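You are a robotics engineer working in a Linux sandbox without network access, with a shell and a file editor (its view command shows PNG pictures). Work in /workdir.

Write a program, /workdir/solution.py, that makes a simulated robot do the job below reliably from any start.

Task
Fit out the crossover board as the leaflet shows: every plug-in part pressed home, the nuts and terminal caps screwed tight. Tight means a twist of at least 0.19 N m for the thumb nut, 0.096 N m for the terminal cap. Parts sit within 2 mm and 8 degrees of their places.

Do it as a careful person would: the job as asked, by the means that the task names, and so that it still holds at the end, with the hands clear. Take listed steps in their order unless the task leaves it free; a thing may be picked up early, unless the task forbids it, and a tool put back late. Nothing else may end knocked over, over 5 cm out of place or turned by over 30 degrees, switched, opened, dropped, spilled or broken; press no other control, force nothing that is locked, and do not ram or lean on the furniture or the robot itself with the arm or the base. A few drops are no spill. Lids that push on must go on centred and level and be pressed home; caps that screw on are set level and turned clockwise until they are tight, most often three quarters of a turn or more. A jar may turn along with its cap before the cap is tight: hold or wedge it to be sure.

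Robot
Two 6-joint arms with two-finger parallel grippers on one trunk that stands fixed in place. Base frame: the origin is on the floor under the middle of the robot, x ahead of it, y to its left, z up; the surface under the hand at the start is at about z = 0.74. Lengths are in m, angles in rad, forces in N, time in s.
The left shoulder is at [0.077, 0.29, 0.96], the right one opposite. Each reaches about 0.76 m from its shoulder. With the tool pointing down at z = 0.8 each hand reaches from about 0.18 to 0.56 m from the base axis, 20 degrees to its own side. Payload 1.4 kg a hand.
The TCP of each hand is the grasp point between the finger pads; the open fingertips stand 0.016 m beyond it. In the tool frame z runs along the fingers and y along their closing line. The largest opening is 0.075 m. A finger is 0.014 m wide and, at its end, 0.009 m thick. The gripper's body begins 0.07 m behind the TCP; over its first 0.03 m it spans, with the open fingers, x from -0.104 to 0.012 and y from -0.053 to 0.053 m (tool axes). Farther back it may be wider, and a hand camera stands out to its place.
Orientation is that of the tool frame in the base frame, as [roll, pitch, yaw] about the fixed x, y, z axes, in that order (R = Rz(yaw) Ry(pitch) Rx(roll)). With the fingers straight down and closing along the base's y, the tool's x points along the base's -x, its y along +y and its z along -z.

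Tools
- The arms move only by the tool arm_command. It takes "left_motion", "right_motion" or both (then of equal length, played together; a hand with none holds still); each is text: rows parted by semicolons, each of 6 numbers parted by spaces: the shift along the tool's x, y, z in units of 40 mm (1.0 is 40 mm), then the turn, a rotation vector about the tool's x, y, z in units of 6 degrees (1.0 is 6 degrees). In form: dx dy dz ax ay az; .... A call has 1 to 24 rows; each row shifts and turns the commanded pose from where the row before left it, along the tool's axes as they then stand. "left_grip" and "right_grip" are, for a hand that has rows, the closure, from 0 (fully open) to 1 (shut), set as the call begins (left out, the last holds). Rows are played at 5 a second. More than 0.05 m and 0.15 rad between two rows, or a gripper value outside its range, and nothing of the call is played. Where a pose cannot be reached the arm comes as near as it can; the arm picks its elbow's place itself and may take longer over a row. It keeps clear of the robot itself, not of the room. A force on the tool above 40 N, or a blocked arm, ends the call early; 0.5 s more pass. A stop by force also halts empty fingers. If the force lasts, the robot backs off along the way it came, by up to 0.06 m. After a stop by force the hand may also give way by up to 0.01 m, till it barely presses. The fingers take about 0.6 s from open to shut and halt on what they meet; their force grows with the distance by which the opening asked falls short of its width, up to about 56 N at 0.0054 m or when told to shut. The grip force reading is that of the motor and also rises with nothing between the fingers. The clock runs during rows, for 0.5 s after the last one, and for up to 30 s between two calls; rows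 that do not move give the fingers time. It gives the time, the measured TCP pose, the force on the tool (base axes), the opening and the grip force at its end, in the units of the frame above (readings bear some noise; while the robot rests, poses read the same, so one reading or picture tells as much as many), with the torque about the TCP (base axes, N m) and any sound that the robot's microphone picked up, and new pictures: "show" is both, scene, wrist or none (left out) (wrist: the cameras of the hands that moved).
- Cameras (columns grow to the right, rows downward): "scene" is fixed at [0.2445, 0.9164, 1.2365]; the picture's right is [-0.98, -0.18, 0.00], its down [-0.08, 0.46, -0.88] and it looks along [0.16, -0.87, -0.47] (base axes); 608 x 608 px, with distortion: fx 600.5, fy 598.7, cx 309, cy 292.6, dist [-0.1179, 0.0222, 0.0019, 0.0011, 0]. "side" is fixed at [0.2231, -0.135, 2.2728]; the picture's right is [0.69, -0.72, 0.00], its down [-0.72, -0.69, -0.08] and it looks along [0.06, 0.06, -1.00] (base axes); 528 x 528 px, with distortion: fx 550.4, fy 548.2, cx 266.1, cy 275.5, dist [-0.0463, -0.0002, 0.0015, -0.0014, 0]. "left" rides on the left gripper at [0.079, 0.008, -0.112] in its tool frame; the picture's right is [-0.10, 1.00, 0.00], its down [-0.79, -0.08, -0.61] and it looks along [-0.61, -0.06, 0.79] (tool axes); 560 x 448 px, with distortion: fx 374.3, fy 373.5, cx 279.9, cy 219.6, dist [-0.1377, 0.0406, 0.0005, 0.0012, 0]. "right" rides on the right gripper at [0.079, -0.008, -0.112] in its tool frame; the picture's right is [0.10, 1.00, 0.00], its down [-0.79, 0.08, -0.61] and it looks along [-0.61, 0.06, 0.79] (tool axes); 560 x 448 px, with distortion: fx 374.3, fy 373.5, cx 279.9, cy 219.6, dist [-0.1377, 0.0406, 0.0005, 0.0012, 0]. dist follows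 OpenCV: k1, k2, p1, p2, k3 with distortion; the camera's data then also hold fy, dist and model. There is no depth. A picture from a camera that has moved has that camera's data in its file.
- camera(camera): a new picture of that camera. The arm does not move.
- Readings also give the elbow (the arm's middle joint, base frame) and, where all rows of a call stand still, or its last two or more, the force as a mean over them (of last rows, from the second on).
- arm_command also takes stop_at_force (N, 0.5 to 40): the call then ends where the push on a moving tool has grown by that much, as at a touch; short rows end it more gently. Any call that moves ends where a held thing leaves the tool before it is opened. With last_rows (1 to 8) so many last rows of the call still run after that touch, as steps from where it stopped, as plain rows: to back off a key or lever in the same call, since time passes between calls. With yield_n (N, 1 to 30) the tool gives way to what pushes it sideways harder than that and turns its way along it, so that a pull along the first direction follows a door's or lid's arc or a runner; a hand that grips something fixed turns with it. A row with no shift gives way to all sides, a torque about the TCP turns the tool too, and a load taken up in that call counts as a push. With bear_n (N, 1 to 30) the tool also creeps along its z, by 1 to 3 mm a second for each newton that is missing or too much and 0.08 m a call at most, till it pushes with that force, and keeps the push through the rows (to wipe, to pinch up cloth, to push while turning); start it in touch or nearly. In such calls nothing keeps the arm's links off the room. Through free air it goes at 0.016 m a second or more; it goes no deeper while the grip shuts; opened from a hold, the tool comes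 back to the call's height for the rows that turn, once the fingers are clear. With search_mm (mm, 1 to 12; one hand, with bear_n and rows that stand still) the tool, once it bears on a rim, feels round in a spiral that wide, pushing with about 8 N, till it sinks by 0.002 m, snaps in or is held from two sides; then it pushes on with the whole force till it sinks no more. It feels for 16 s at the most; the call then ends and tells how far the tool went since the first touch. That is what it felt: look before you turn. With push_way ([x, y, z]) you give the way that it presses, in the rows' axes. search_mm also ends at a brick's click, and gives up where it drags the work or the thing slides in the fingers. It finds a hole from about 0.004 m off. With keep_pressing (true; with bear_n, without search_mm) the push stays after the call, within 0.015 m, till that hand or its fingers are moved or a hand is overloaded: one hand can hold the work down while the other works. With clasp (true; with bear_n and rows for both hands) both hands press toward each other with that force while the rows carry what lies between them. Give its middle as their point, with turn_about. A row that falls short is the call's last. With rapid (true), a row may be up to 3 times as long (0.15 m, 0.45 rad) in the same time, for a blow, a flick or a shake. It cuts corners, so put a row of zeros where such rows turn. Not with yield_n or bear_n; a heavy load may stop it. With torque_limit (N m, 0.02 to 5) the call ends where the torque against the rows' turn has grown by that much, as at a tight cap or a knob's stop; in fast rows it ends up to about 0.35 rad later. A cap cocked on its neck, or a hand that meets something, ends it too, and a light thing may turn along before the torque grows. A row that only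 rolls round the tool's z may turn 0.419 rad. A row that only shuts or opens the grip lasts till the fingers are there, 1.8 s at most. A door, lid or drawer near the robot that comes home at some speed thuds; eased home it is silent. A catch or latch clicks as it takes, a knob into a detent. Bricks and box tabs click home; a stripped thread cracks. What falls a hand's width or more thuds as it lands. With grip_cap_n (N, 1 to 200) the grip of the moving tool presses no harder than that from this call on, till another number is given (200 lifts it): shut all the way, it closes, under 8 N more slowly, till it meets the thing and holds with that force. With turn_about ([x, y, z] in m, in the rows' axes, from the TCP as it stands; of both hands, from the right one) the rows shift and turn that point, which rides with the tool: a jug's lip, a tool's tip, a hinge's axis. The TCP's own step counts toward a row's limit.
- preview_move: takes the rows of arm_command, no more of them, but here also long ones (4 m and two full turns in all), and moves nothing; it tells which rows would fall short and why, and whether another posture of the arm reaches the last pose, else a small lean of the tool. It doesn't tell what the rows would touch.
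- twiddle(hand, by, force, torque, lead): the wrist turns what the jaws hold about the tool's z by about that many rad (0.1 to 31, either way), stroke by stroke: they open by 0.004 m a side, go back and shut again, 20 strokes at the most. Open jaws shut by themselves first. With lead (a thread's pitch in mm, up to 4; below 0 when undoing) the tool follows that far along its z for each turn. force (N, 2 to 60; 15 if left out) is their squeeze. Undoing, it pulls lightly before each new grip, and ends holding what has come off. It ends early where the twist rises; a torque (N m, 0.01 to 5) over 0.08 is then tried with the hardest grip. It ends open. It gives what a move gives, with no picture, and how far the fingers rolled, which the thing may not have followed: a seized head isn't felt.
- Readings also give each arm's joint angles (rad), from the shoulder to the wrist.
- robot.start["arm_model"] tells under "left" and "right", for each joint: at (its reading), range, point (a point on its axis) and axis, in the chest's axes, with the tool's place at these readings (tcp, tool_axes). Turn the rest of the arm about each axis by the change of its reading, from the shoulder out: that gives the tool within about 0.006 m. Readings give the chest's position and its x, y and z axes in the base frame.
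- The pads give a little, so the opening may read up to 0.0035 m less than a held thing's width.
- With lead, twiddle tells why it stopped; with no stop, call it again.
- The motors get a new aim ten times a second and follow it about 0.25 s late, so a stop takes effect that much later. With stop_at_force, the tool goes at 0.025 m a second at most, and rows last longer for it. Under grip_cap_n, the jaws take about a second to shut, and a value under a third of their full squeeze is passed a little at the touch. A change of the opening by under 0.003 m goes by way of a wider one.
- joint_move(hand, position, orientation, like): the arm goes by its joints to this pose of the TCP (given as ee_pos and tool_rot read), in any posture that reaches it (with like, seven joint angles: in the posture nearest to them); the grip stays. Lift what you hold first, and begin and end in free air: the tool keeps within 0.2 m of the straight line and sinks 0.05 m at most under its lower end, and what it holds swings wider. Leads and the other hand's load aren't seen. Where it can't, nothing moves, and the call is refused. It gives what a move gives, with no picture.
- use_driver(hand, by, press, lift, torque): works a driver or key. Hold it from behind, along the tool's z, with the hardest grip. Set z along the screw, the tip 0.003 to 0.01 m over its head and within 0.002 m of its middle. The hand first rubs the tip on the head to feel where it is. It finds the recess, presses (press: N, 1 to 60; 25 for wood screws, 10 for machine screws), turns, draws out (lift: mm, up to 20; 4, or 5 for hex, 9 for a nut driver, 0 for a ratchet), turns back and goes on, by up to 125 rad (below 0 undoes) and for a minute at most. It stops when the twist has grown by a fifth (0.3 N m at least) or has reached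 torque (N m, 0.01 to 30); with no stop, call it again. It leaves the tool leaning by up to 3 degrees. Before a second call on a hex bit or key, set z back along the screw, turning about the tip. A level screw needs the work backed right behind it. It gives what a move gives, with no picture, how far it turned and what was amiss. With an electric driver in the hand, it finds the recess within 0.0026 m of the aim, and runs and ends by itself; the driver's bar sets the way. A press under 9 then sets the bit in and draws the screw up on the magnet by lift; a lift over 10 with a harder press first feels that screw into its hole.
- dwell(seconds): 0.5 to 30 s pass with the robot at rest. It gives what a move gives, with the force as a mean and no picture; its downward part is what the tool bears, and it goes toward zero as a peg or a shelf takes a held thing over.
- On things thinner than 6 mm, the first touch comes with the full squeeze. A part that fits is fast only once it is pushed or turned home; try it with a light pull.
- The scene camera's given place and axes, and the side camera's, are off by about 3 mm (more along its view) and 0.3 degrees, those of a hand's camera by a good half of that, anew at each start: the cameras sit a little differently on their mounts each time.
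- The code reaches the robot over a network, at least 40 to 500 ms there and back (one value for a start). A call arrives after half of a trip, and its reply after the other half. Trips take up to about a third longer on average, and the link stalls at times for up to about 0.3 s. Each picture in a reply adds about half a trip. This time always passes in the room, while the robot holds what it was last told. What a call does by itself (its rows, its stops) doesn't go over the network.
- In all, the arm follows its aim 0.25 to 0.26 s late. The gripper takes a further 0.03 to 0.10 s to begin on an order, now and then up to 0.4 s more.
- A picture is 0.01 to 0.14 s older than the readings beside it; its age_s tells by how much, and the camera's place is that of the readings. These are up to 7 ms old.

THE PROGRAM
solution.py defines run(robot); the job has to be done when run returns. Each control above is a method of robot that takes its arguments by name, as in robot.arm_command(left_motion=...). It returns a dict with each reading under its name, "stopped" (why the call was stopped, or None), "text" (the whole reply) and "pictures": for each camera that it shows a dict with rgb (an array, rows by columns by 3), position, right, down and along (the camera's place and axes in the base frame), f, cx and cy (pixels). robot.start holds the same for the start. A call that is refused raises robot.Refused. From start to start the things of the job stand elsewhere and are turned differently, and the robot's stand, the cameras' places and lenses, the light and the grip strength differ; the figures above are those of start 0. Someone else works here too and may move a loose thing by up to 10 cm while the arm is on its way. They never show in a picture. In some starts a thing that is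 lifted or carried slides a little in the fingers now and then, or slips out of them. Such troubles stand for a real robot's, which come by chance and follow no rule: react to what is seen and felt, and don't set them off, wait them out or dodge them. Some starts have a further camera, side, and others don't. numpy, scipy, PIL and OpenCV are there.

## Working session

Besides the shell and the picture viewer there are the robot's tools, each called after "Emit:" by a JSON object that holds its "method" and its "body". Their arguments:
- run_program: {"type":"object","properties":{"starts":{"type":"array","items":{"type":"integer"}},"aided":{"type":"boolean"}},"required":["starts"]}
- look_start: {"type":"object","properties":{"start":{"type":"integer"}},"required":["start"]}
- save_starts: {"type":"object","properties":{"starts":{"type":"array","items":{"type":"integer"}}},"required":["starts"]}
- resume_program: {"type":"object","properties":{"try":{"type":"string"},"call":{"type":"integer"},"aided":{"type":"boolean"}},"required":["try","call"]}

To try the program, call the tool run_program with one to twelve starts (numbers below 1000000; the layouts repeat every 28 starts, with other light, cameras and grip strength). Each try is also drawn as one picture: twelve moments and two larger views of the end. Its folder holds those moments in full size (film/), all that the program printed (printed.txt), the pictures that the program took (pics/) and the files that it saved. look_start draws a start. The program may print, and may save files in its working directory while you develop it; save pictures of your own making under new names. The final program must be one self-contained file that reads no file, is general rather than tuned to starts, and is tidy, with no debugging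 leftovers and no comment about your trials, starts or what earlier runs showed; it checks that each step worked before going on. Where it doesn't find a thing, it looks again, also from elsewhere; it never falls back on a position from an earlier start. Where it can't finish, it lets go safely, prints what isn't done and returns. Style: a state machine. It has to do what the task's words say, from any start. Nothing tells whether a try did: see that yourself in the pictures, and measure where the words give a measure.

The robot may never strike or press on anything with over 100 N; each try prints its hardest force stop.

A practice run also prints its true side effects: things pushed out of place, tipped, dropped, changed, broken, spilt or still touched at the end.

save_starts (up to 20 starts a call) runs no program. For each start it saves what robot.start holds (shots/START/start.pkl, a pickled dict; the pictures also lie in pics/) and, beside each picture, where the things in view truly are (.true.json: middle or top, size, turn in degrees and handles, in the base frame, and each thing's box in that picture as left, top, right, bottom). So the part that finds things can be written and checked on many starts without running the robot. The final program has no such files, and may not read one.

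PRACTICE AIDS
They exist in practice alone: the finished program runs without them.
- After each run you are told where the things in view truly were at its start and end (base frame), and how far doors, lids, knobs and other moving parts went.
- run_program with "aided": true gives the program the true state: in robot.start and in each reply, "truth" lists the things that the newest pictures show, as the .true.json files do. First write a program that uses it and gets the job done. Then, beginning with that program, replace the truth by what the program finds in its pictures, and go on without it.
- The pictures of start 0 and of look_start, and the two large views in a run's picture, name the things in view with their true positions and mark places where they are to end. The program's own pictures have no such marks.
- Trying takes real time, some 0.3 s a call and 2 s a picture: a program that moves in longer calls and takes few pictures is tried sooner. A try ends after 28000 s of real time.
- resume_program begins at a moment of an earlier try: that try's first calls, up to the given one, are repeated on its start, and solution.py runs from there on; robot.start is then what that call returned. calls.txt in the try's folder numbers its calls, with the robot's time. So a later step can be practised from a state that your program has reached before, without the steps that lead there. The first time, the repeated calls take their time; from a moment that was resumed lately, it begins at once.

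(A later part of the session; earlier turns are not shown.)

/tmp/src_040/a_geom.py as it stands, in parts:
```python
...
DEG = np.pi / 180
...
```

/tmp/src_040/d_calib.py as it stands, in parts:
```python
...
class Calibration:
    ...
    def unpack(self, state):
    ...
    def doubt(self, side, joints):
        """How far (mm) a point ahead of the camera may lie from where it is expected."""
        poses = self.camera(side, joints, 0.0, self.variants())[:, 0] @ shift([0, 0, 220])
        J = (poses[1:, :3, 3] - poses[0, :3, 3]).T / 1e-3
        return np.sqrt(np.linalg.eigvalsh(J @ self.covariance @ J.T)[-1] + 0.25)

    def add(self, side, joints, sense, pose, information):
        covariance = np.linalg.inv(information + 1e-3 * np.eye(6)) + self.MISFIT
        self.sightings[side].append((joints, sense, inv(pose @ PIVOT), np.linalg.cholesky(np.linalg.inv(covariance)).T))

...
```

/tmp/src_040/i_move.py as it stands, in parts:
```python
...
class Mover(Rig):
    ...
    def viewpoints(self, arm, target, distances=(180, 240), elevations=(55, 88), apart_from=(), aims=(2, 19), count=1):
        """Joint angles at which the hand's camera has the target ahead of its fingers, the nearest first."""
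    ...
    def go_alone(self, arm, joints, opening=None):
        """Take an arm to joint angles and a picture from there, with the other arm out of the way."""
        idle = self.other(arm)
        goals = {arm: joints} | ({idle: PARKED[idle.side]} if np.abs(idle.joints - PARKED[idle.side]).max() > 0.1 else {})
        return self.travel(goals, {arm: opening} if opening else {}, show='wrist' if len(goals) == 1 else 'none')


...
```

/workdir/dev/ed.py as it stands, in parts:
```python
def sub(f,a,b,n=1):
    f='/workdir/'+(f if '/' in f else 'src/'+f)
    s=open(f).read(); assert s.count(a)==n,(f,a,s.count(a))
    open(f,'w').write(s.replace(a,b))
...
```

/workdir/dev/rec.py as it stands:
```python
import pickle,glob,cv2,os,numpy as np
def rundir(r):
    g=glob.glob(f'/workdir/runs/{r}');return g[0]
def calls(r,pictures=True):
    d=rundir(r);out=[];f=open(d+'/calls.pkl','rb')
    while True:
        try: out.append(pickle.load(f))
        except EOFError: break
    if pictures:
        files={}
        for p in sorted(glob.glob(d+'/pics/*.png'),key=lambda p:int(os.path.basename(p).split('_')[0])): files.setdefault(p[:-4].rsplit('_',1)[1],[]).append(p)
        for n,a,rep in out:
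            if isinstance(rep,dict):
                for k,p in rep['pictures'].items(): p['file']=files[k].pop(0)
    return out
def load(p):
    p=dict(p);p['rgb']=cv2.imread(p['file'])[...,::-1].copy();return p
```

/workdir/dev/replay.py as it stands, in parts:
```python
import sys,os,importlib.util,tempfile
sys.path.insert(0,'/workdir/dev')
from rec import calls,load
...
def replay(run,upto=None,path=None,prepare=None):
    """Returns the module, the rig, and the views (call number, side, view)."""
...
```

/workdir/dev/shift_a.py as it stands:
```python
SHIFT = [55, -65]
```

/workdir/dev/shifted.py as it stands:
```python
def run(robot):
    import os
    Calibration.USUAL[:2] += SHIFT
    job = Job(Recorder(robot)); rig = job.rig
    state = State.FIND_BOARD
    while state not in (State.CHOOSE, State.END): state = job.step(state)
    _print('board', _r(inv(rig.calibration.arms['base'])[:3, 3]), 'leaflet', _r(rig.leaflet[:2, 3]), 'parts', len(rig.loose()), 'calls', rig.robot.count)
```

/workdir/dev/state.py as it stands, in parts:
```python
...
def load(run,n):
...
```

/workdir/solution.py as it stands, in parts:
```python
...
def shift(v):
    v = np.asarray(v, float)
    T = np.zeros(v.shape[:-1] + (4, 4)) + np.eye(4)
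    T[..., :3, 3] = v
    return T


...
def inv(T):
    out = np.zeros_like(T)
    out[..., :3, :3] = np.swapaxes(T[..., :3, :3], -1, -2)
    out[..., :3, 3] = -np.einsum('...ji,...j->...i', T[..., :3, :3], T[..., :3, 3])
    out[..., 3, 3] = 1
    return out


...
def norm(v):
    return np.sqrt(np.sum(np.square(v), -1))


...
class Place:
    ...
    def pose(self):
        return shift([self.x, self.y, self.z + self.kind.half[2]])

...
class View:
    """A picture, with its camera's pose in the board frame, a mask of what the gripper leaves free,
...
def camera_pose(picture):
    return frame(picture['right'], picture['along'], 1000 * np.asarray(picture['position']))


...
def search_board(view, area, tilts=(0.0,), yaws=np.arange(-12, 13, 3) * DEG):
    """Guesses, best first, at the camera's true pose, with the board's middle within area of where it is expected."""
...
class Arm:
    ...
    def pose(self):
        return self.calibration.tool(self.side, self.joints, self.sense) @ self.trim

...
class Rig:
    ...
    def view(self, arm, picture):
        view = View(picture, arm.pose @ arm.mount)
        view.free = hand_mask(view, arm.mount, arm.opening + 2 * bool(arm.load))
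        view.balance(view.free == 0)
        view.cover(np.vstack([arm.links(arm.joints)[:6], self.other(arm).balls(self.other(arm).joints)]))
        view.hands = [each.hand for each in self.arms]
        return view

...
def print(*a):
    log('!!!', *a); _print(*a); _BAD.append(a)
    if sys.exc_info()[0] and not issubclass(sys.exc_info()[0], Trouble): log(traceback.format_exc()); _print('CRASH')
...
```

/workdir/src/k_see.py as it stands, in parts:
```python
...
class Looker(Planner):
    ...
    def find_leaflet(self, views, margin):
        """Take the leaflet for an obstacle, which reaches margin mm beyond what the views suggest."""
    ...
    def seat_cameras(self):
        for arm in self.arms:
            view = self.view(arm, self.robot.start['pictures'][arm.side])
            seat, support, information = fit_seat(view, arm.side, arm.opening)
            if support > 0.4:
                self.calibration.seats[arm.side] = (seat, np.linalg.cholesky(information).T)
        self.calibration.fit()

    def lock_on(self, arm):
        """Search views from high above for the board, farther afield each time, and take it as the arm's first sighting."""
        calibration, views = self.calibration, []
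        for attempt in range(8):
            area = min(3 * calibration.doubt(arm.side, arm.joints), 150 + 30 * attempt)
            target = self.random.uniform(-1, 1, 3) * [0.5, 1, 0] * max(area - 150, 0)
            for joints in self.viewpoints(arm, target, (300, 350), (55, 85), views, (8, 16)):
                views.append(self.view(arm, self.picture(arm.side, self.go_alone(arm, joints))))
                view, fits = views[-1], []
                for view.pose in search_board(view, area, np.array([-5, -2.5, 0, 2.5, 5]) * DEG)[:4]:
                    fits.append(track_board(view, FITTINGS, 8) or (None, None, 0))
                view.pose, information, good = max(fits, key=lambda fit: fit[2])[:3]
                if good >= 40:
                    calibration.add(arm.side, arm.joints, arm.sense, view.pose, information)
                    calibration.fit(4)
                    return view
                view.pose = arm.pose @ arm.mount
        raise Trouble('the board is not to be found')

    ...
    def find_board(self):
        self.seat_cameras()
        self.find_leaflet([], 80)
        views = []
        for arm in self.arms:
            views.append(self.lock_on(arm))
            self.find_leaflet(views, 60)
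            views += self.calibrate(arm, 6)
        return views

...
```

```bash
cd /workdir; cat > /tmp/t1.py <<'E'
import sys;sys.path.insert(0,'/workdir/dev')
from replay import *
def prep(S,R):
    old=S.search_board
    def new(view,area,*a):
        o=old(view,area,*a);print(R.n,round(area),[(view.pose@S.inv(g))[:2,3].round().tolist() for g in o[:3]]);return o
    S.search_board=new;S._print=lambda *a:0
for r,n in (('041_start23',20),('041_start16',12),('041_start9',12)):
    print(r);replay(r,n,prepare=prep)
E
python /tmp/t1.py
cat > /tmp/t2.py <<'E'
import sys,pickle,numpy as np;sys.path.insert(0,'/workdir')
import solution as S
B={0:(400,-30),1:(450,20),2:(500,-30),3:(400,-30),4:(450,-80),5:(450,-80),6:(400,-80),7:(500,20),8:(450,-30),9:(350,70),10:(350,120),11:(400,-30),12:(400,-30),13:(400,20),14:(350,20),15:(400,70),16:(450,120),17:(450,-30),18:(500,70),19:(400,70),20:(450,70),21:(400,-80),22:(400,-80),23:(350,70),24:(400,20),25:(400,70),26:(350,-30),27:(450,20)}
out=[]
for s in range(40):
    st=pickle.load(open(f'/workdir/shots/{s}/start.pkl','rb'));p=st['pictures']['scene']
    v=S.View(p,S.shift([-425,0,-756])@S.camera_pose(p))
    g=S.search_board(v,220)[0];c=(v.pose@S.inv(g))[:2,3]+[425,0]
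    out.append(round(float(S.norm(c-B[s%28]))))
print(out)
E
python /tmp/t2.py
```

```text
041_start23
2 150 [[-23.0, 80.0], [-22.0, 81.0], [-25.0, 81.0]]
3 180 [[-133.0, 149.0], [-135.0, 147.0], [-134.0, 147.0]]
4 210 [[-139.0, 141.0], [-140.0, 141.0], [-138.0, 141.0]]
6 213 [[-135.0, 144.0], [-135.0, 144.0], [-129.0, 145.0]]
7 213 [[-135.0, 147.0], [-138.0, 147.0], [-130.0, 149.0]]
8 214 [[-132.0, 140.0], [-135.0, 140.0], [-134.0, 145.0]]
9 214 [[26.0, 77.0], [30.0, 78.0], [93.0, -76.0]]
10 215 [[-13.0, 81.0], [-9.0, 84.0], [-15.0, 82.0]]
13 150 [[-132.0, 144.0], [-135.0, 144.0], [-135.0, 141.0]]
14 180 [[-40.0, 54.0], [-42.0, 57.0], [-41.0, 59.0]]
15 210 [[-135.0, 147.0], [-138.0, 147.0], [-140.0, 144.0]]
16 214 [[-127.0, 145.0], [-127.0, 147.0], [-130.0, 147.0]]
041_start16
2 150 [[-33.0, 111.0], [-36.0, 113.0], [-33.0, 112.0]]
3 180 [[-30.0, 180.0], [-33.0, 178.0], [-27.0, 180.0]]
4 210 [[-27.0, 183.0], [-27.0, 184.0], [-33.0, 186.0]]
5 212 [[-29.0, 184.0], [-31.0, 180.0], [-29.0, 184.0]]
6 212 [[-29.0, 181.0], [-28.0, 180.0], [-29.0, 179.0]]
7 212 [[-31.0, 184.0], [-32.0, 184.0], [-26.0, 182.0]]
041_start9
2 150 [[-129.0, 48.0], [-129.0, 46.0], [-130.0, 46.0]]
3 180 [[-125.0, 153.0], [-125.0, 148.0], [-124.0, 155.0]]
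4 210 [[-132.0, 145.0], [-129.0, 143.0], [-129.0, 142.0]]
5 212 [[-128.0, 139.0], [-130.0, 138.0], [-133.0, 138.0]]
6 212 [[-131.0, 148.0], [-132.0, 148.0], [-130.0, 146.0]]
7 212 [[-132.0, 151.0], [-129.0, 154.0], [-129.0, 145.0]]
8 212 [[-119.0, 156.0], [-122.0, 154.0], [-123.0, 153.0]]
[8, 3, 21, 11, 36, 10, 11, 4, 7, 5, 12, 12, 5, 3, 6, 28, 27, 2, 3, 3, 16, 6, 21, 11, 12, 2, 9, 2, 11, 8, 8, 21, 4, 27, 10, 6, 2, 2, 2, 14]
```

```bash
cd /workdir; python - <<'E'
import sys;sys.path.insert(0,'dev')
from ed import sub
sub('k_see.py','''        """Search views from high above for the board, farther afield each time, and take it as the arm's first sighting."""
        calibration, views = self.calibration, []
        for attempt in range(8):
            area = min(3 * calibration.doubt(arm.side, arm.joints), 150 + 30 * attempt)
            target = self.random.uniform(-1, 1, 3) * [0.5, 1, 0] * max(area - 150, 0)
            for joints in self.viewpoints(arm, target, (300, 350), (55, 85), views, (8, 16)):
                views.append(self.view(arm, self.picture(arm.side, self.go_alone(arm, joints))))
                view, fits = views[-1], []
                for view.pose in search_board(view, area, np.array([-5, -2.5, 0, 2.5, 5]) * DEG)[:4]:
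''','''        """Search views from high above for the board, each aimed where the last one suggests that it is, and take it
        as the arm's first sighting."""
        calibration, views, target = self.calibration, [], np.zeros(3)
        for attempt in range(8):
            for joints in self.viewpoints(arm, target, (300, 350), (55, 85), views, (8, 16)):
                views.append(self.view(arm, self.picture(arm.side, self.go_alone(arm, joints))))
                view, fits = views[-1], []
                area = min(3 * calibration.doubt(arm.side, arm.joints), 130 + 30 * attempt)
                guesses = search_board(view, area, np.array([-5, -2.5, 0, 2.5, 5]) * DEG)
                target = (view.pose @ inv(guesses[0]))[:3, 3] * [1, 1, 0]
                for view.pose in guesses[:4]:
''')
sub('k_see.py','''    def lock_on(self, arm):''','''    def spot_board(self):
        """Expect the board where the scene camera shows it."""
        picture = self.picture('scene')
        view = View(picture, self.calibration.arms['base'] @ camera_pose(picture))
        self.calibration.expect_board((camera_pose(picture) @ inv(search_board(view, 220)[0]))[:2, 3])

    def lock_on(self, arm):''')
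sub('k_see.py','''        self.seat_cameras()
        self.find_leaflet([], 80)
''','''        self.seat_cameras()
        if not any(self.calibration.sightings.values()):
            self.spot_board()
        self.find_leaflet([], 80)
''')
sub('d_calib.py','''    def add(self, side, joints, sense, pose, information):''','''    def expect_board(self, middle):
        self.state[:2] = (middle - self.USUAL[:2]) / self.SPREAD[:2]
        self.arms = self.unpack(self.state)

    def add(self, side, joints, sense, pose, information):''')
E
python dev/build.py dev/harness.py dev/trace.py dev/shift_a.py dev/shifted.py
```

```text
3157 lines
```

Emit:
{"method": "run_program", "body": {"starts": [16,23,4], "aided": true}}

```text
start 16: the program ran to its end; ended at 135 s after 56 calls; force stops 0; side effects: none; picture: runs/042_start16/film.png
truly, at the start (base frame, m): large coil middle [0.421, -0.26, 0.753], turned -76.0 degrees; medium coil middle [0.347, -0.091, 0.751], turned 151.0 degrees; small coil middle [0.403, -0.181, 0.749], turned 161.0 degrees; film capacitor middle [0.63, 0.17, 0.748], turned 70.0 degrees; box capacitor middle [0.588, 0.618, 0.746], turned -106.0 degrees; film capacitor middle [0.324, 0.491, 0.748], turned 113.0 degrees; can capacitor middle [0.591, 0.333, 0.751], turned -93.0 degrees; cement resistor middle [0.372, 0.605, 0.746], turned -20.0 degrees; power resistor middle [0.63, 0.539, 0.746], turned 124.0 degrees; cement resistor middle [0.564, 0.272, 0.751], turned 89.0 degrees; tweeter fuse middle [0.547, 0.558, 0.745], turned 7.0 degrees; link plug middle [0.606, 0.231, 0.746], turned -23.0 degrees; load plug middle [0.349, 0.447, 0.749], turned -48.0 degrees; thumb nut middle [0.61, 0.069, 0.746], turned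 -145.0 degrees; thumb nut middle [0.501, -0.165, 0.746], turned 142.0 degrees; thumb nut middle [0.576, 0.019, 0.746], turned 105.0 degrees
truly, at the end (base frame, m): large coil middle [0.421, -0.26, 0.753], turned -76.0 degrees; medium coil middle [0.347, -0.091, 0.751], turned 151.0 degrees; small coil middle [0.403, -0.181, 0.749], turned 161.0 degrees; film capacitor middle [0.63, 0.17, 0.748], turned 70.0 degrees; box capacitor middle [0.588, 0.618, 0.746], turned -106.0 degrees; film capacitor middle [0.324, 0.491, 0.748], turned 113.0 degrees; can capacitor middle [0.591, 0.333, 0.751], turned -93.0 degrees; cement resistor middle [0.372, 0.605, 0.746], turned -20.0 degrees; power resistor middle [0.63, 0.539, 0.746], turned 124.0 degrees; cement resistor middle [0.564, 0.272, 0.751], turned 89.0 degrees; tweeter fuse middle [0.547, 0.558, 0.745], turned 7.0 degrees; link plug middle [0.606, 0.231, 0.746], turned -23.0 degrees; load plug middle [0.349, 0.447, 0.749], turned -48.0 degrees; thumb nut middle [0.61, 0.069, 0.746], turned -145.0 degrees; thumb nut middle [0.501, -0.165, 0.746], turned 142.0 degrees; thumb nut middle [0.576, 0.019, 0.746], turned 105.0 degrees
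board [449.6, 120.1, 755.9] leaflet [220.8, -5.2] parts 18 calls 56

start 23: the program ran to its end; ended at 128 s after 54 calls; force stops 0; side effects: none; picture: runs/042_start23/film.png
truly, at the start (base frame, m): large coil middle [0.463, -0.243, 0.753], turned -3.0 degrees; medium coil middle [0.355, -0.341, 0.751], turned -110.0 degrees; small coil middle [0.222, 0.164, 0.749], turned -2.0 degrees; film capacitor middle [0.445, 0.424, 0.748], turned 54.0 degrees; box capacitor middle [0.215, 0.045, 0.746], turned 170.0 degrees; film capacitor middle [0.289, 0.242, 0.752], turned 178.0 degrees; can capacitor middle [0.397, 0.534, 0.751], turned 29.0 degrees; cement resistor middle [0.249, 0.241, 0.746], turned -162.0 degrees; power resistor middle [0.359, 0.331, 0.746], turned 171.0 degrees; cement resistor middle [0.377, 0.579, 0.746], turned 32.0 degrees; tweeter fuse middle [0.245, 0.436, 0.745], turned -83.0 degrees; link plug middle [0.338, 0.408, 0.746], turned 28.0 degrees; load plug middle [0.256, 0.315, 0.749], turned 139.0 degrees; thumb nut middle [0.549, -0.293, 0.746], turned -156.0 degrees; thumb nut middle [0.255, -0.36, 0.746], turned -52.0 degrees; thumb nut middle [0.226, -0.281, 0.746], turned -119.0 degrees
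truly, at the end (base frame, m): large coil middle [0.463, -0.243, 0.753], turned -3.0 degrees; medium coil middle [0.355, -0.341, 0.751], turned -110.0 degrees; small coil middle [0.222, 0.164, 0.749], turned -2.0 degrees; film capacitor middle [0.445, 0.424, 0.748], turned 54.0 degrees; box capacitor middle [0.215, 0.045, 0.746], turned 170.0 degrees; film capacitor middle [0.289, 0.242, 0.752], turned 178.0 degrees; can capacitor middle [0.397, 0.534, 0.751], turned 29.0 degrees; cement resistor middle [0.249, 0.241, 0.746], turned -162.0 degrees; power resistor middle [0.359, 0.331, 0.746], turned 171.0 degrees; cement resistor middle [0.377, 0.579, 0.746], turned 32.0 degrees; tweeter fuse middle [0.245, 0.436, 0.745], turned -83.0 degrees; link plug middle [0.338, 0.408, 0.746], turned 28.0 degrees; load plug middle [0.256, 0.315, 0.749], turned 139.0 degrees; thumb nut middle [0.549, -0.293, 0.746], turned -156.0 degrees; thumb nut middle [0.255, -0.36, 0.746], turned -52.0 degrees; thumb nut middle [0.226, -0.281, 0.746], turned -119.0 degrees
board [349.8, 69.8, 755.5] leaflet [145.2, -17.2] parts 17 calls 54

start 4: the program ran to its end; ended at 131 s after 56 calls; force stops 0; side effects: none; picture: runs/042_start4/film.png
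truly, at the start (base frame, m): large coil middle [0.426, -0.529, 0.753], turned -43.0 degrees; medium coil middle [0.317, -0.309, 0.751], turned -30.0 degrees; small coil middle [0.516, -0.502, 0.749], turned -76.0 degrees; film capacitor middle [0.592, 0.182, 0.748], turned 82.0 degrees; box capacitor middle [0.32, 0.346, 0.746], turned -122.0 degrees; film capacitor middle [0.535, 0.133, 0.748], turned 73.0 degrees; can capacitor middle [0.62, 0.237, 0.751], turned 6.0 degrees; cement resistor middle [0.345, 0.246, 0.746], turned 22.0 degrees; power resistor middle [0.316, 0.094, 0.746], turned -80.0 degrees; cement resistor middle [0.57, 0.309, 0.746], turned 154.0 degrees; tweeter fuse middle [0.342, 0.147, 0.745], turned -93.0 degrees; link plug middle [0.595, -0.002, 0.746], turned 160.0 degrees; load plug middle [0.327, -0.167, 0.749], turned -175.0 degrees; thumb nut middle [0.327, -0.08, 0.746], turned 158.0 degrees; thumb nut middle [0.414, -0.279, 0.746], turned 13.0 degrees; thumb nut middle [0.348, -0.421, 0.746], turned -27.0 degrees
truly, at the end (base frame, m): large coil middle [0.426, -0.529, 0.753], turned -43.0 degrees; medium coil middle [0.317, -0.309, 0.751], turned -30.0 degrees; small coil middle [0.516, -0.502, 0.749], turned -76.0 degrees; film capacitor middle [0.592, 0.182, 0.748], turned 82.0 degrees; box capacitor middle [0.32, 0.346, 0.746], turned -122.0 degrees; film capacitor middle [0.535, 0.133, 0.748], turned 73.0 degrees; can capacitor middle [0.62, 0.237, 0.751], turned 6.0 degrees; cement resistor middle [0.345, 0.246, 0.746], turned 22.0 degrees; power resistor middle [0.316, 0.094, 0.746], turned -80.0 degrees; cement resistor middle [0.57, 0.309, 0.746], turned 154.0 degrees; tweeter fuse middle [0.342, 0.147, 0.745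], turned -93.0 degrees; link plug middle [0.595, -0.002, 0.746], turned 160.0 degrees; load plug middle [0.327, -0.167, 0.749], turned -175.0 degrees; thumb nut middle [0.327, -0.08, 0.746], turned 158.0 degrees; thumb nut middle [0.414, -0.279, 0.746], turned 13.0 degrees; thumb nut middle [0.348, -0.421, 0.746], turned -27.0 degrees
board [449.7, -81.0, 755.2] leaflet [236.8, -37.2] parts 18 calls 56
```

```bash
cd /workdir; grep -h "stock" runs/042_start23/log.txt runs/041_start23/log.txt | cut -c1-900; python dev/build.py; python -m pyflakes solution.py 2>&1 | head; awk 'length>135' solution.py | wc -l; grep -n -i -E "debug|todo|trial|start [0-9]|print\(" solution.py
```

```text
    stock 40 [('thumb ', [199.0, -364.0], 2.6), ('thumb ', [-123.0, -352.0], 2.4), ('film c', [91.0, 358.0], 2.3), ('link p', [-10.0, 335.0], 2.3), ('can ca', [44.0, 469.0], 2.3), ('power ', [10.0, 266.0], 2.3), ('small ', [-128.0, 94.0], 2.3), ('red te', [50.0, -192.0], 2.2), ('film c', [-59.0, 163.0], 2.2), ('thumb ', [-95.0, -431.0], 2.0), ('box ca', [-134.0, -21.0], 1.8), ('medium', [6.0, -411.0], 2.4), ('large ', [114.0, -313.0], 2.0), ('black ', [-55.0, -289.0], 2.0), ('cement', [-102.0, 175.0], 2.0), ('cement', [-95.0, 253.0], 1.4), ('load p', [27.0, 507.0], 2.0)]
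    stock 35 [('thumb ', [202.0, -363.0], 2.5), ('box ca', [-134.0, -22.0], 2.4), ('power ', [11.0, 269.0], 2.4), ('red te', [51.0, -192.0], 2.4), ('film c', [93.0, 359.0], 2.3), ('small ', [-129.0, 95.0], 2.3), ('can ca', [47.0, 470.0], 2.3), ('link p', [-11.0, 336.0], 2.3), ('tweete', [-110.0, 366.0], 2.2), ('film c', [-61.0, 172.0], 2.1), ('thumb ', [-95.0, -432.0], 2.1), ('thumb ', [-124.0, -352.0], 2.1), ('medium', [6.0, -411.0], 2.4), ('large ', [114.0, -313.0], 1.8), ('cement', [-103.0, 176.0], 2.2), ('black ', [-55.0, -288.0], 2.2), ('cement', [30.0, 509.0], 2.1), ('load p', [-92.0, 250.0], 2.1)]
2982 lines
python3.13: No module named pyflakes
0
1911:            todo, fresh = cost > 3 / each + 0.2, cost.copy()
1912:            fresh[todo] = self.room_cost(arm, part.pose @ grasps.poses[todo], grasps.width[todo] + 2 * each, part) + 3 / each
2814:            print(f'{state.name}: {trouble}')
2954:                    print(f'REVIEW: the {part.kind.name} is not in its place')
2974:                print(f'FINISH: {trouble}')
2977:                print(f'Not done: the {place.kind.name} at x = {place.x} mm, y = {place.y} mm on the board')
```

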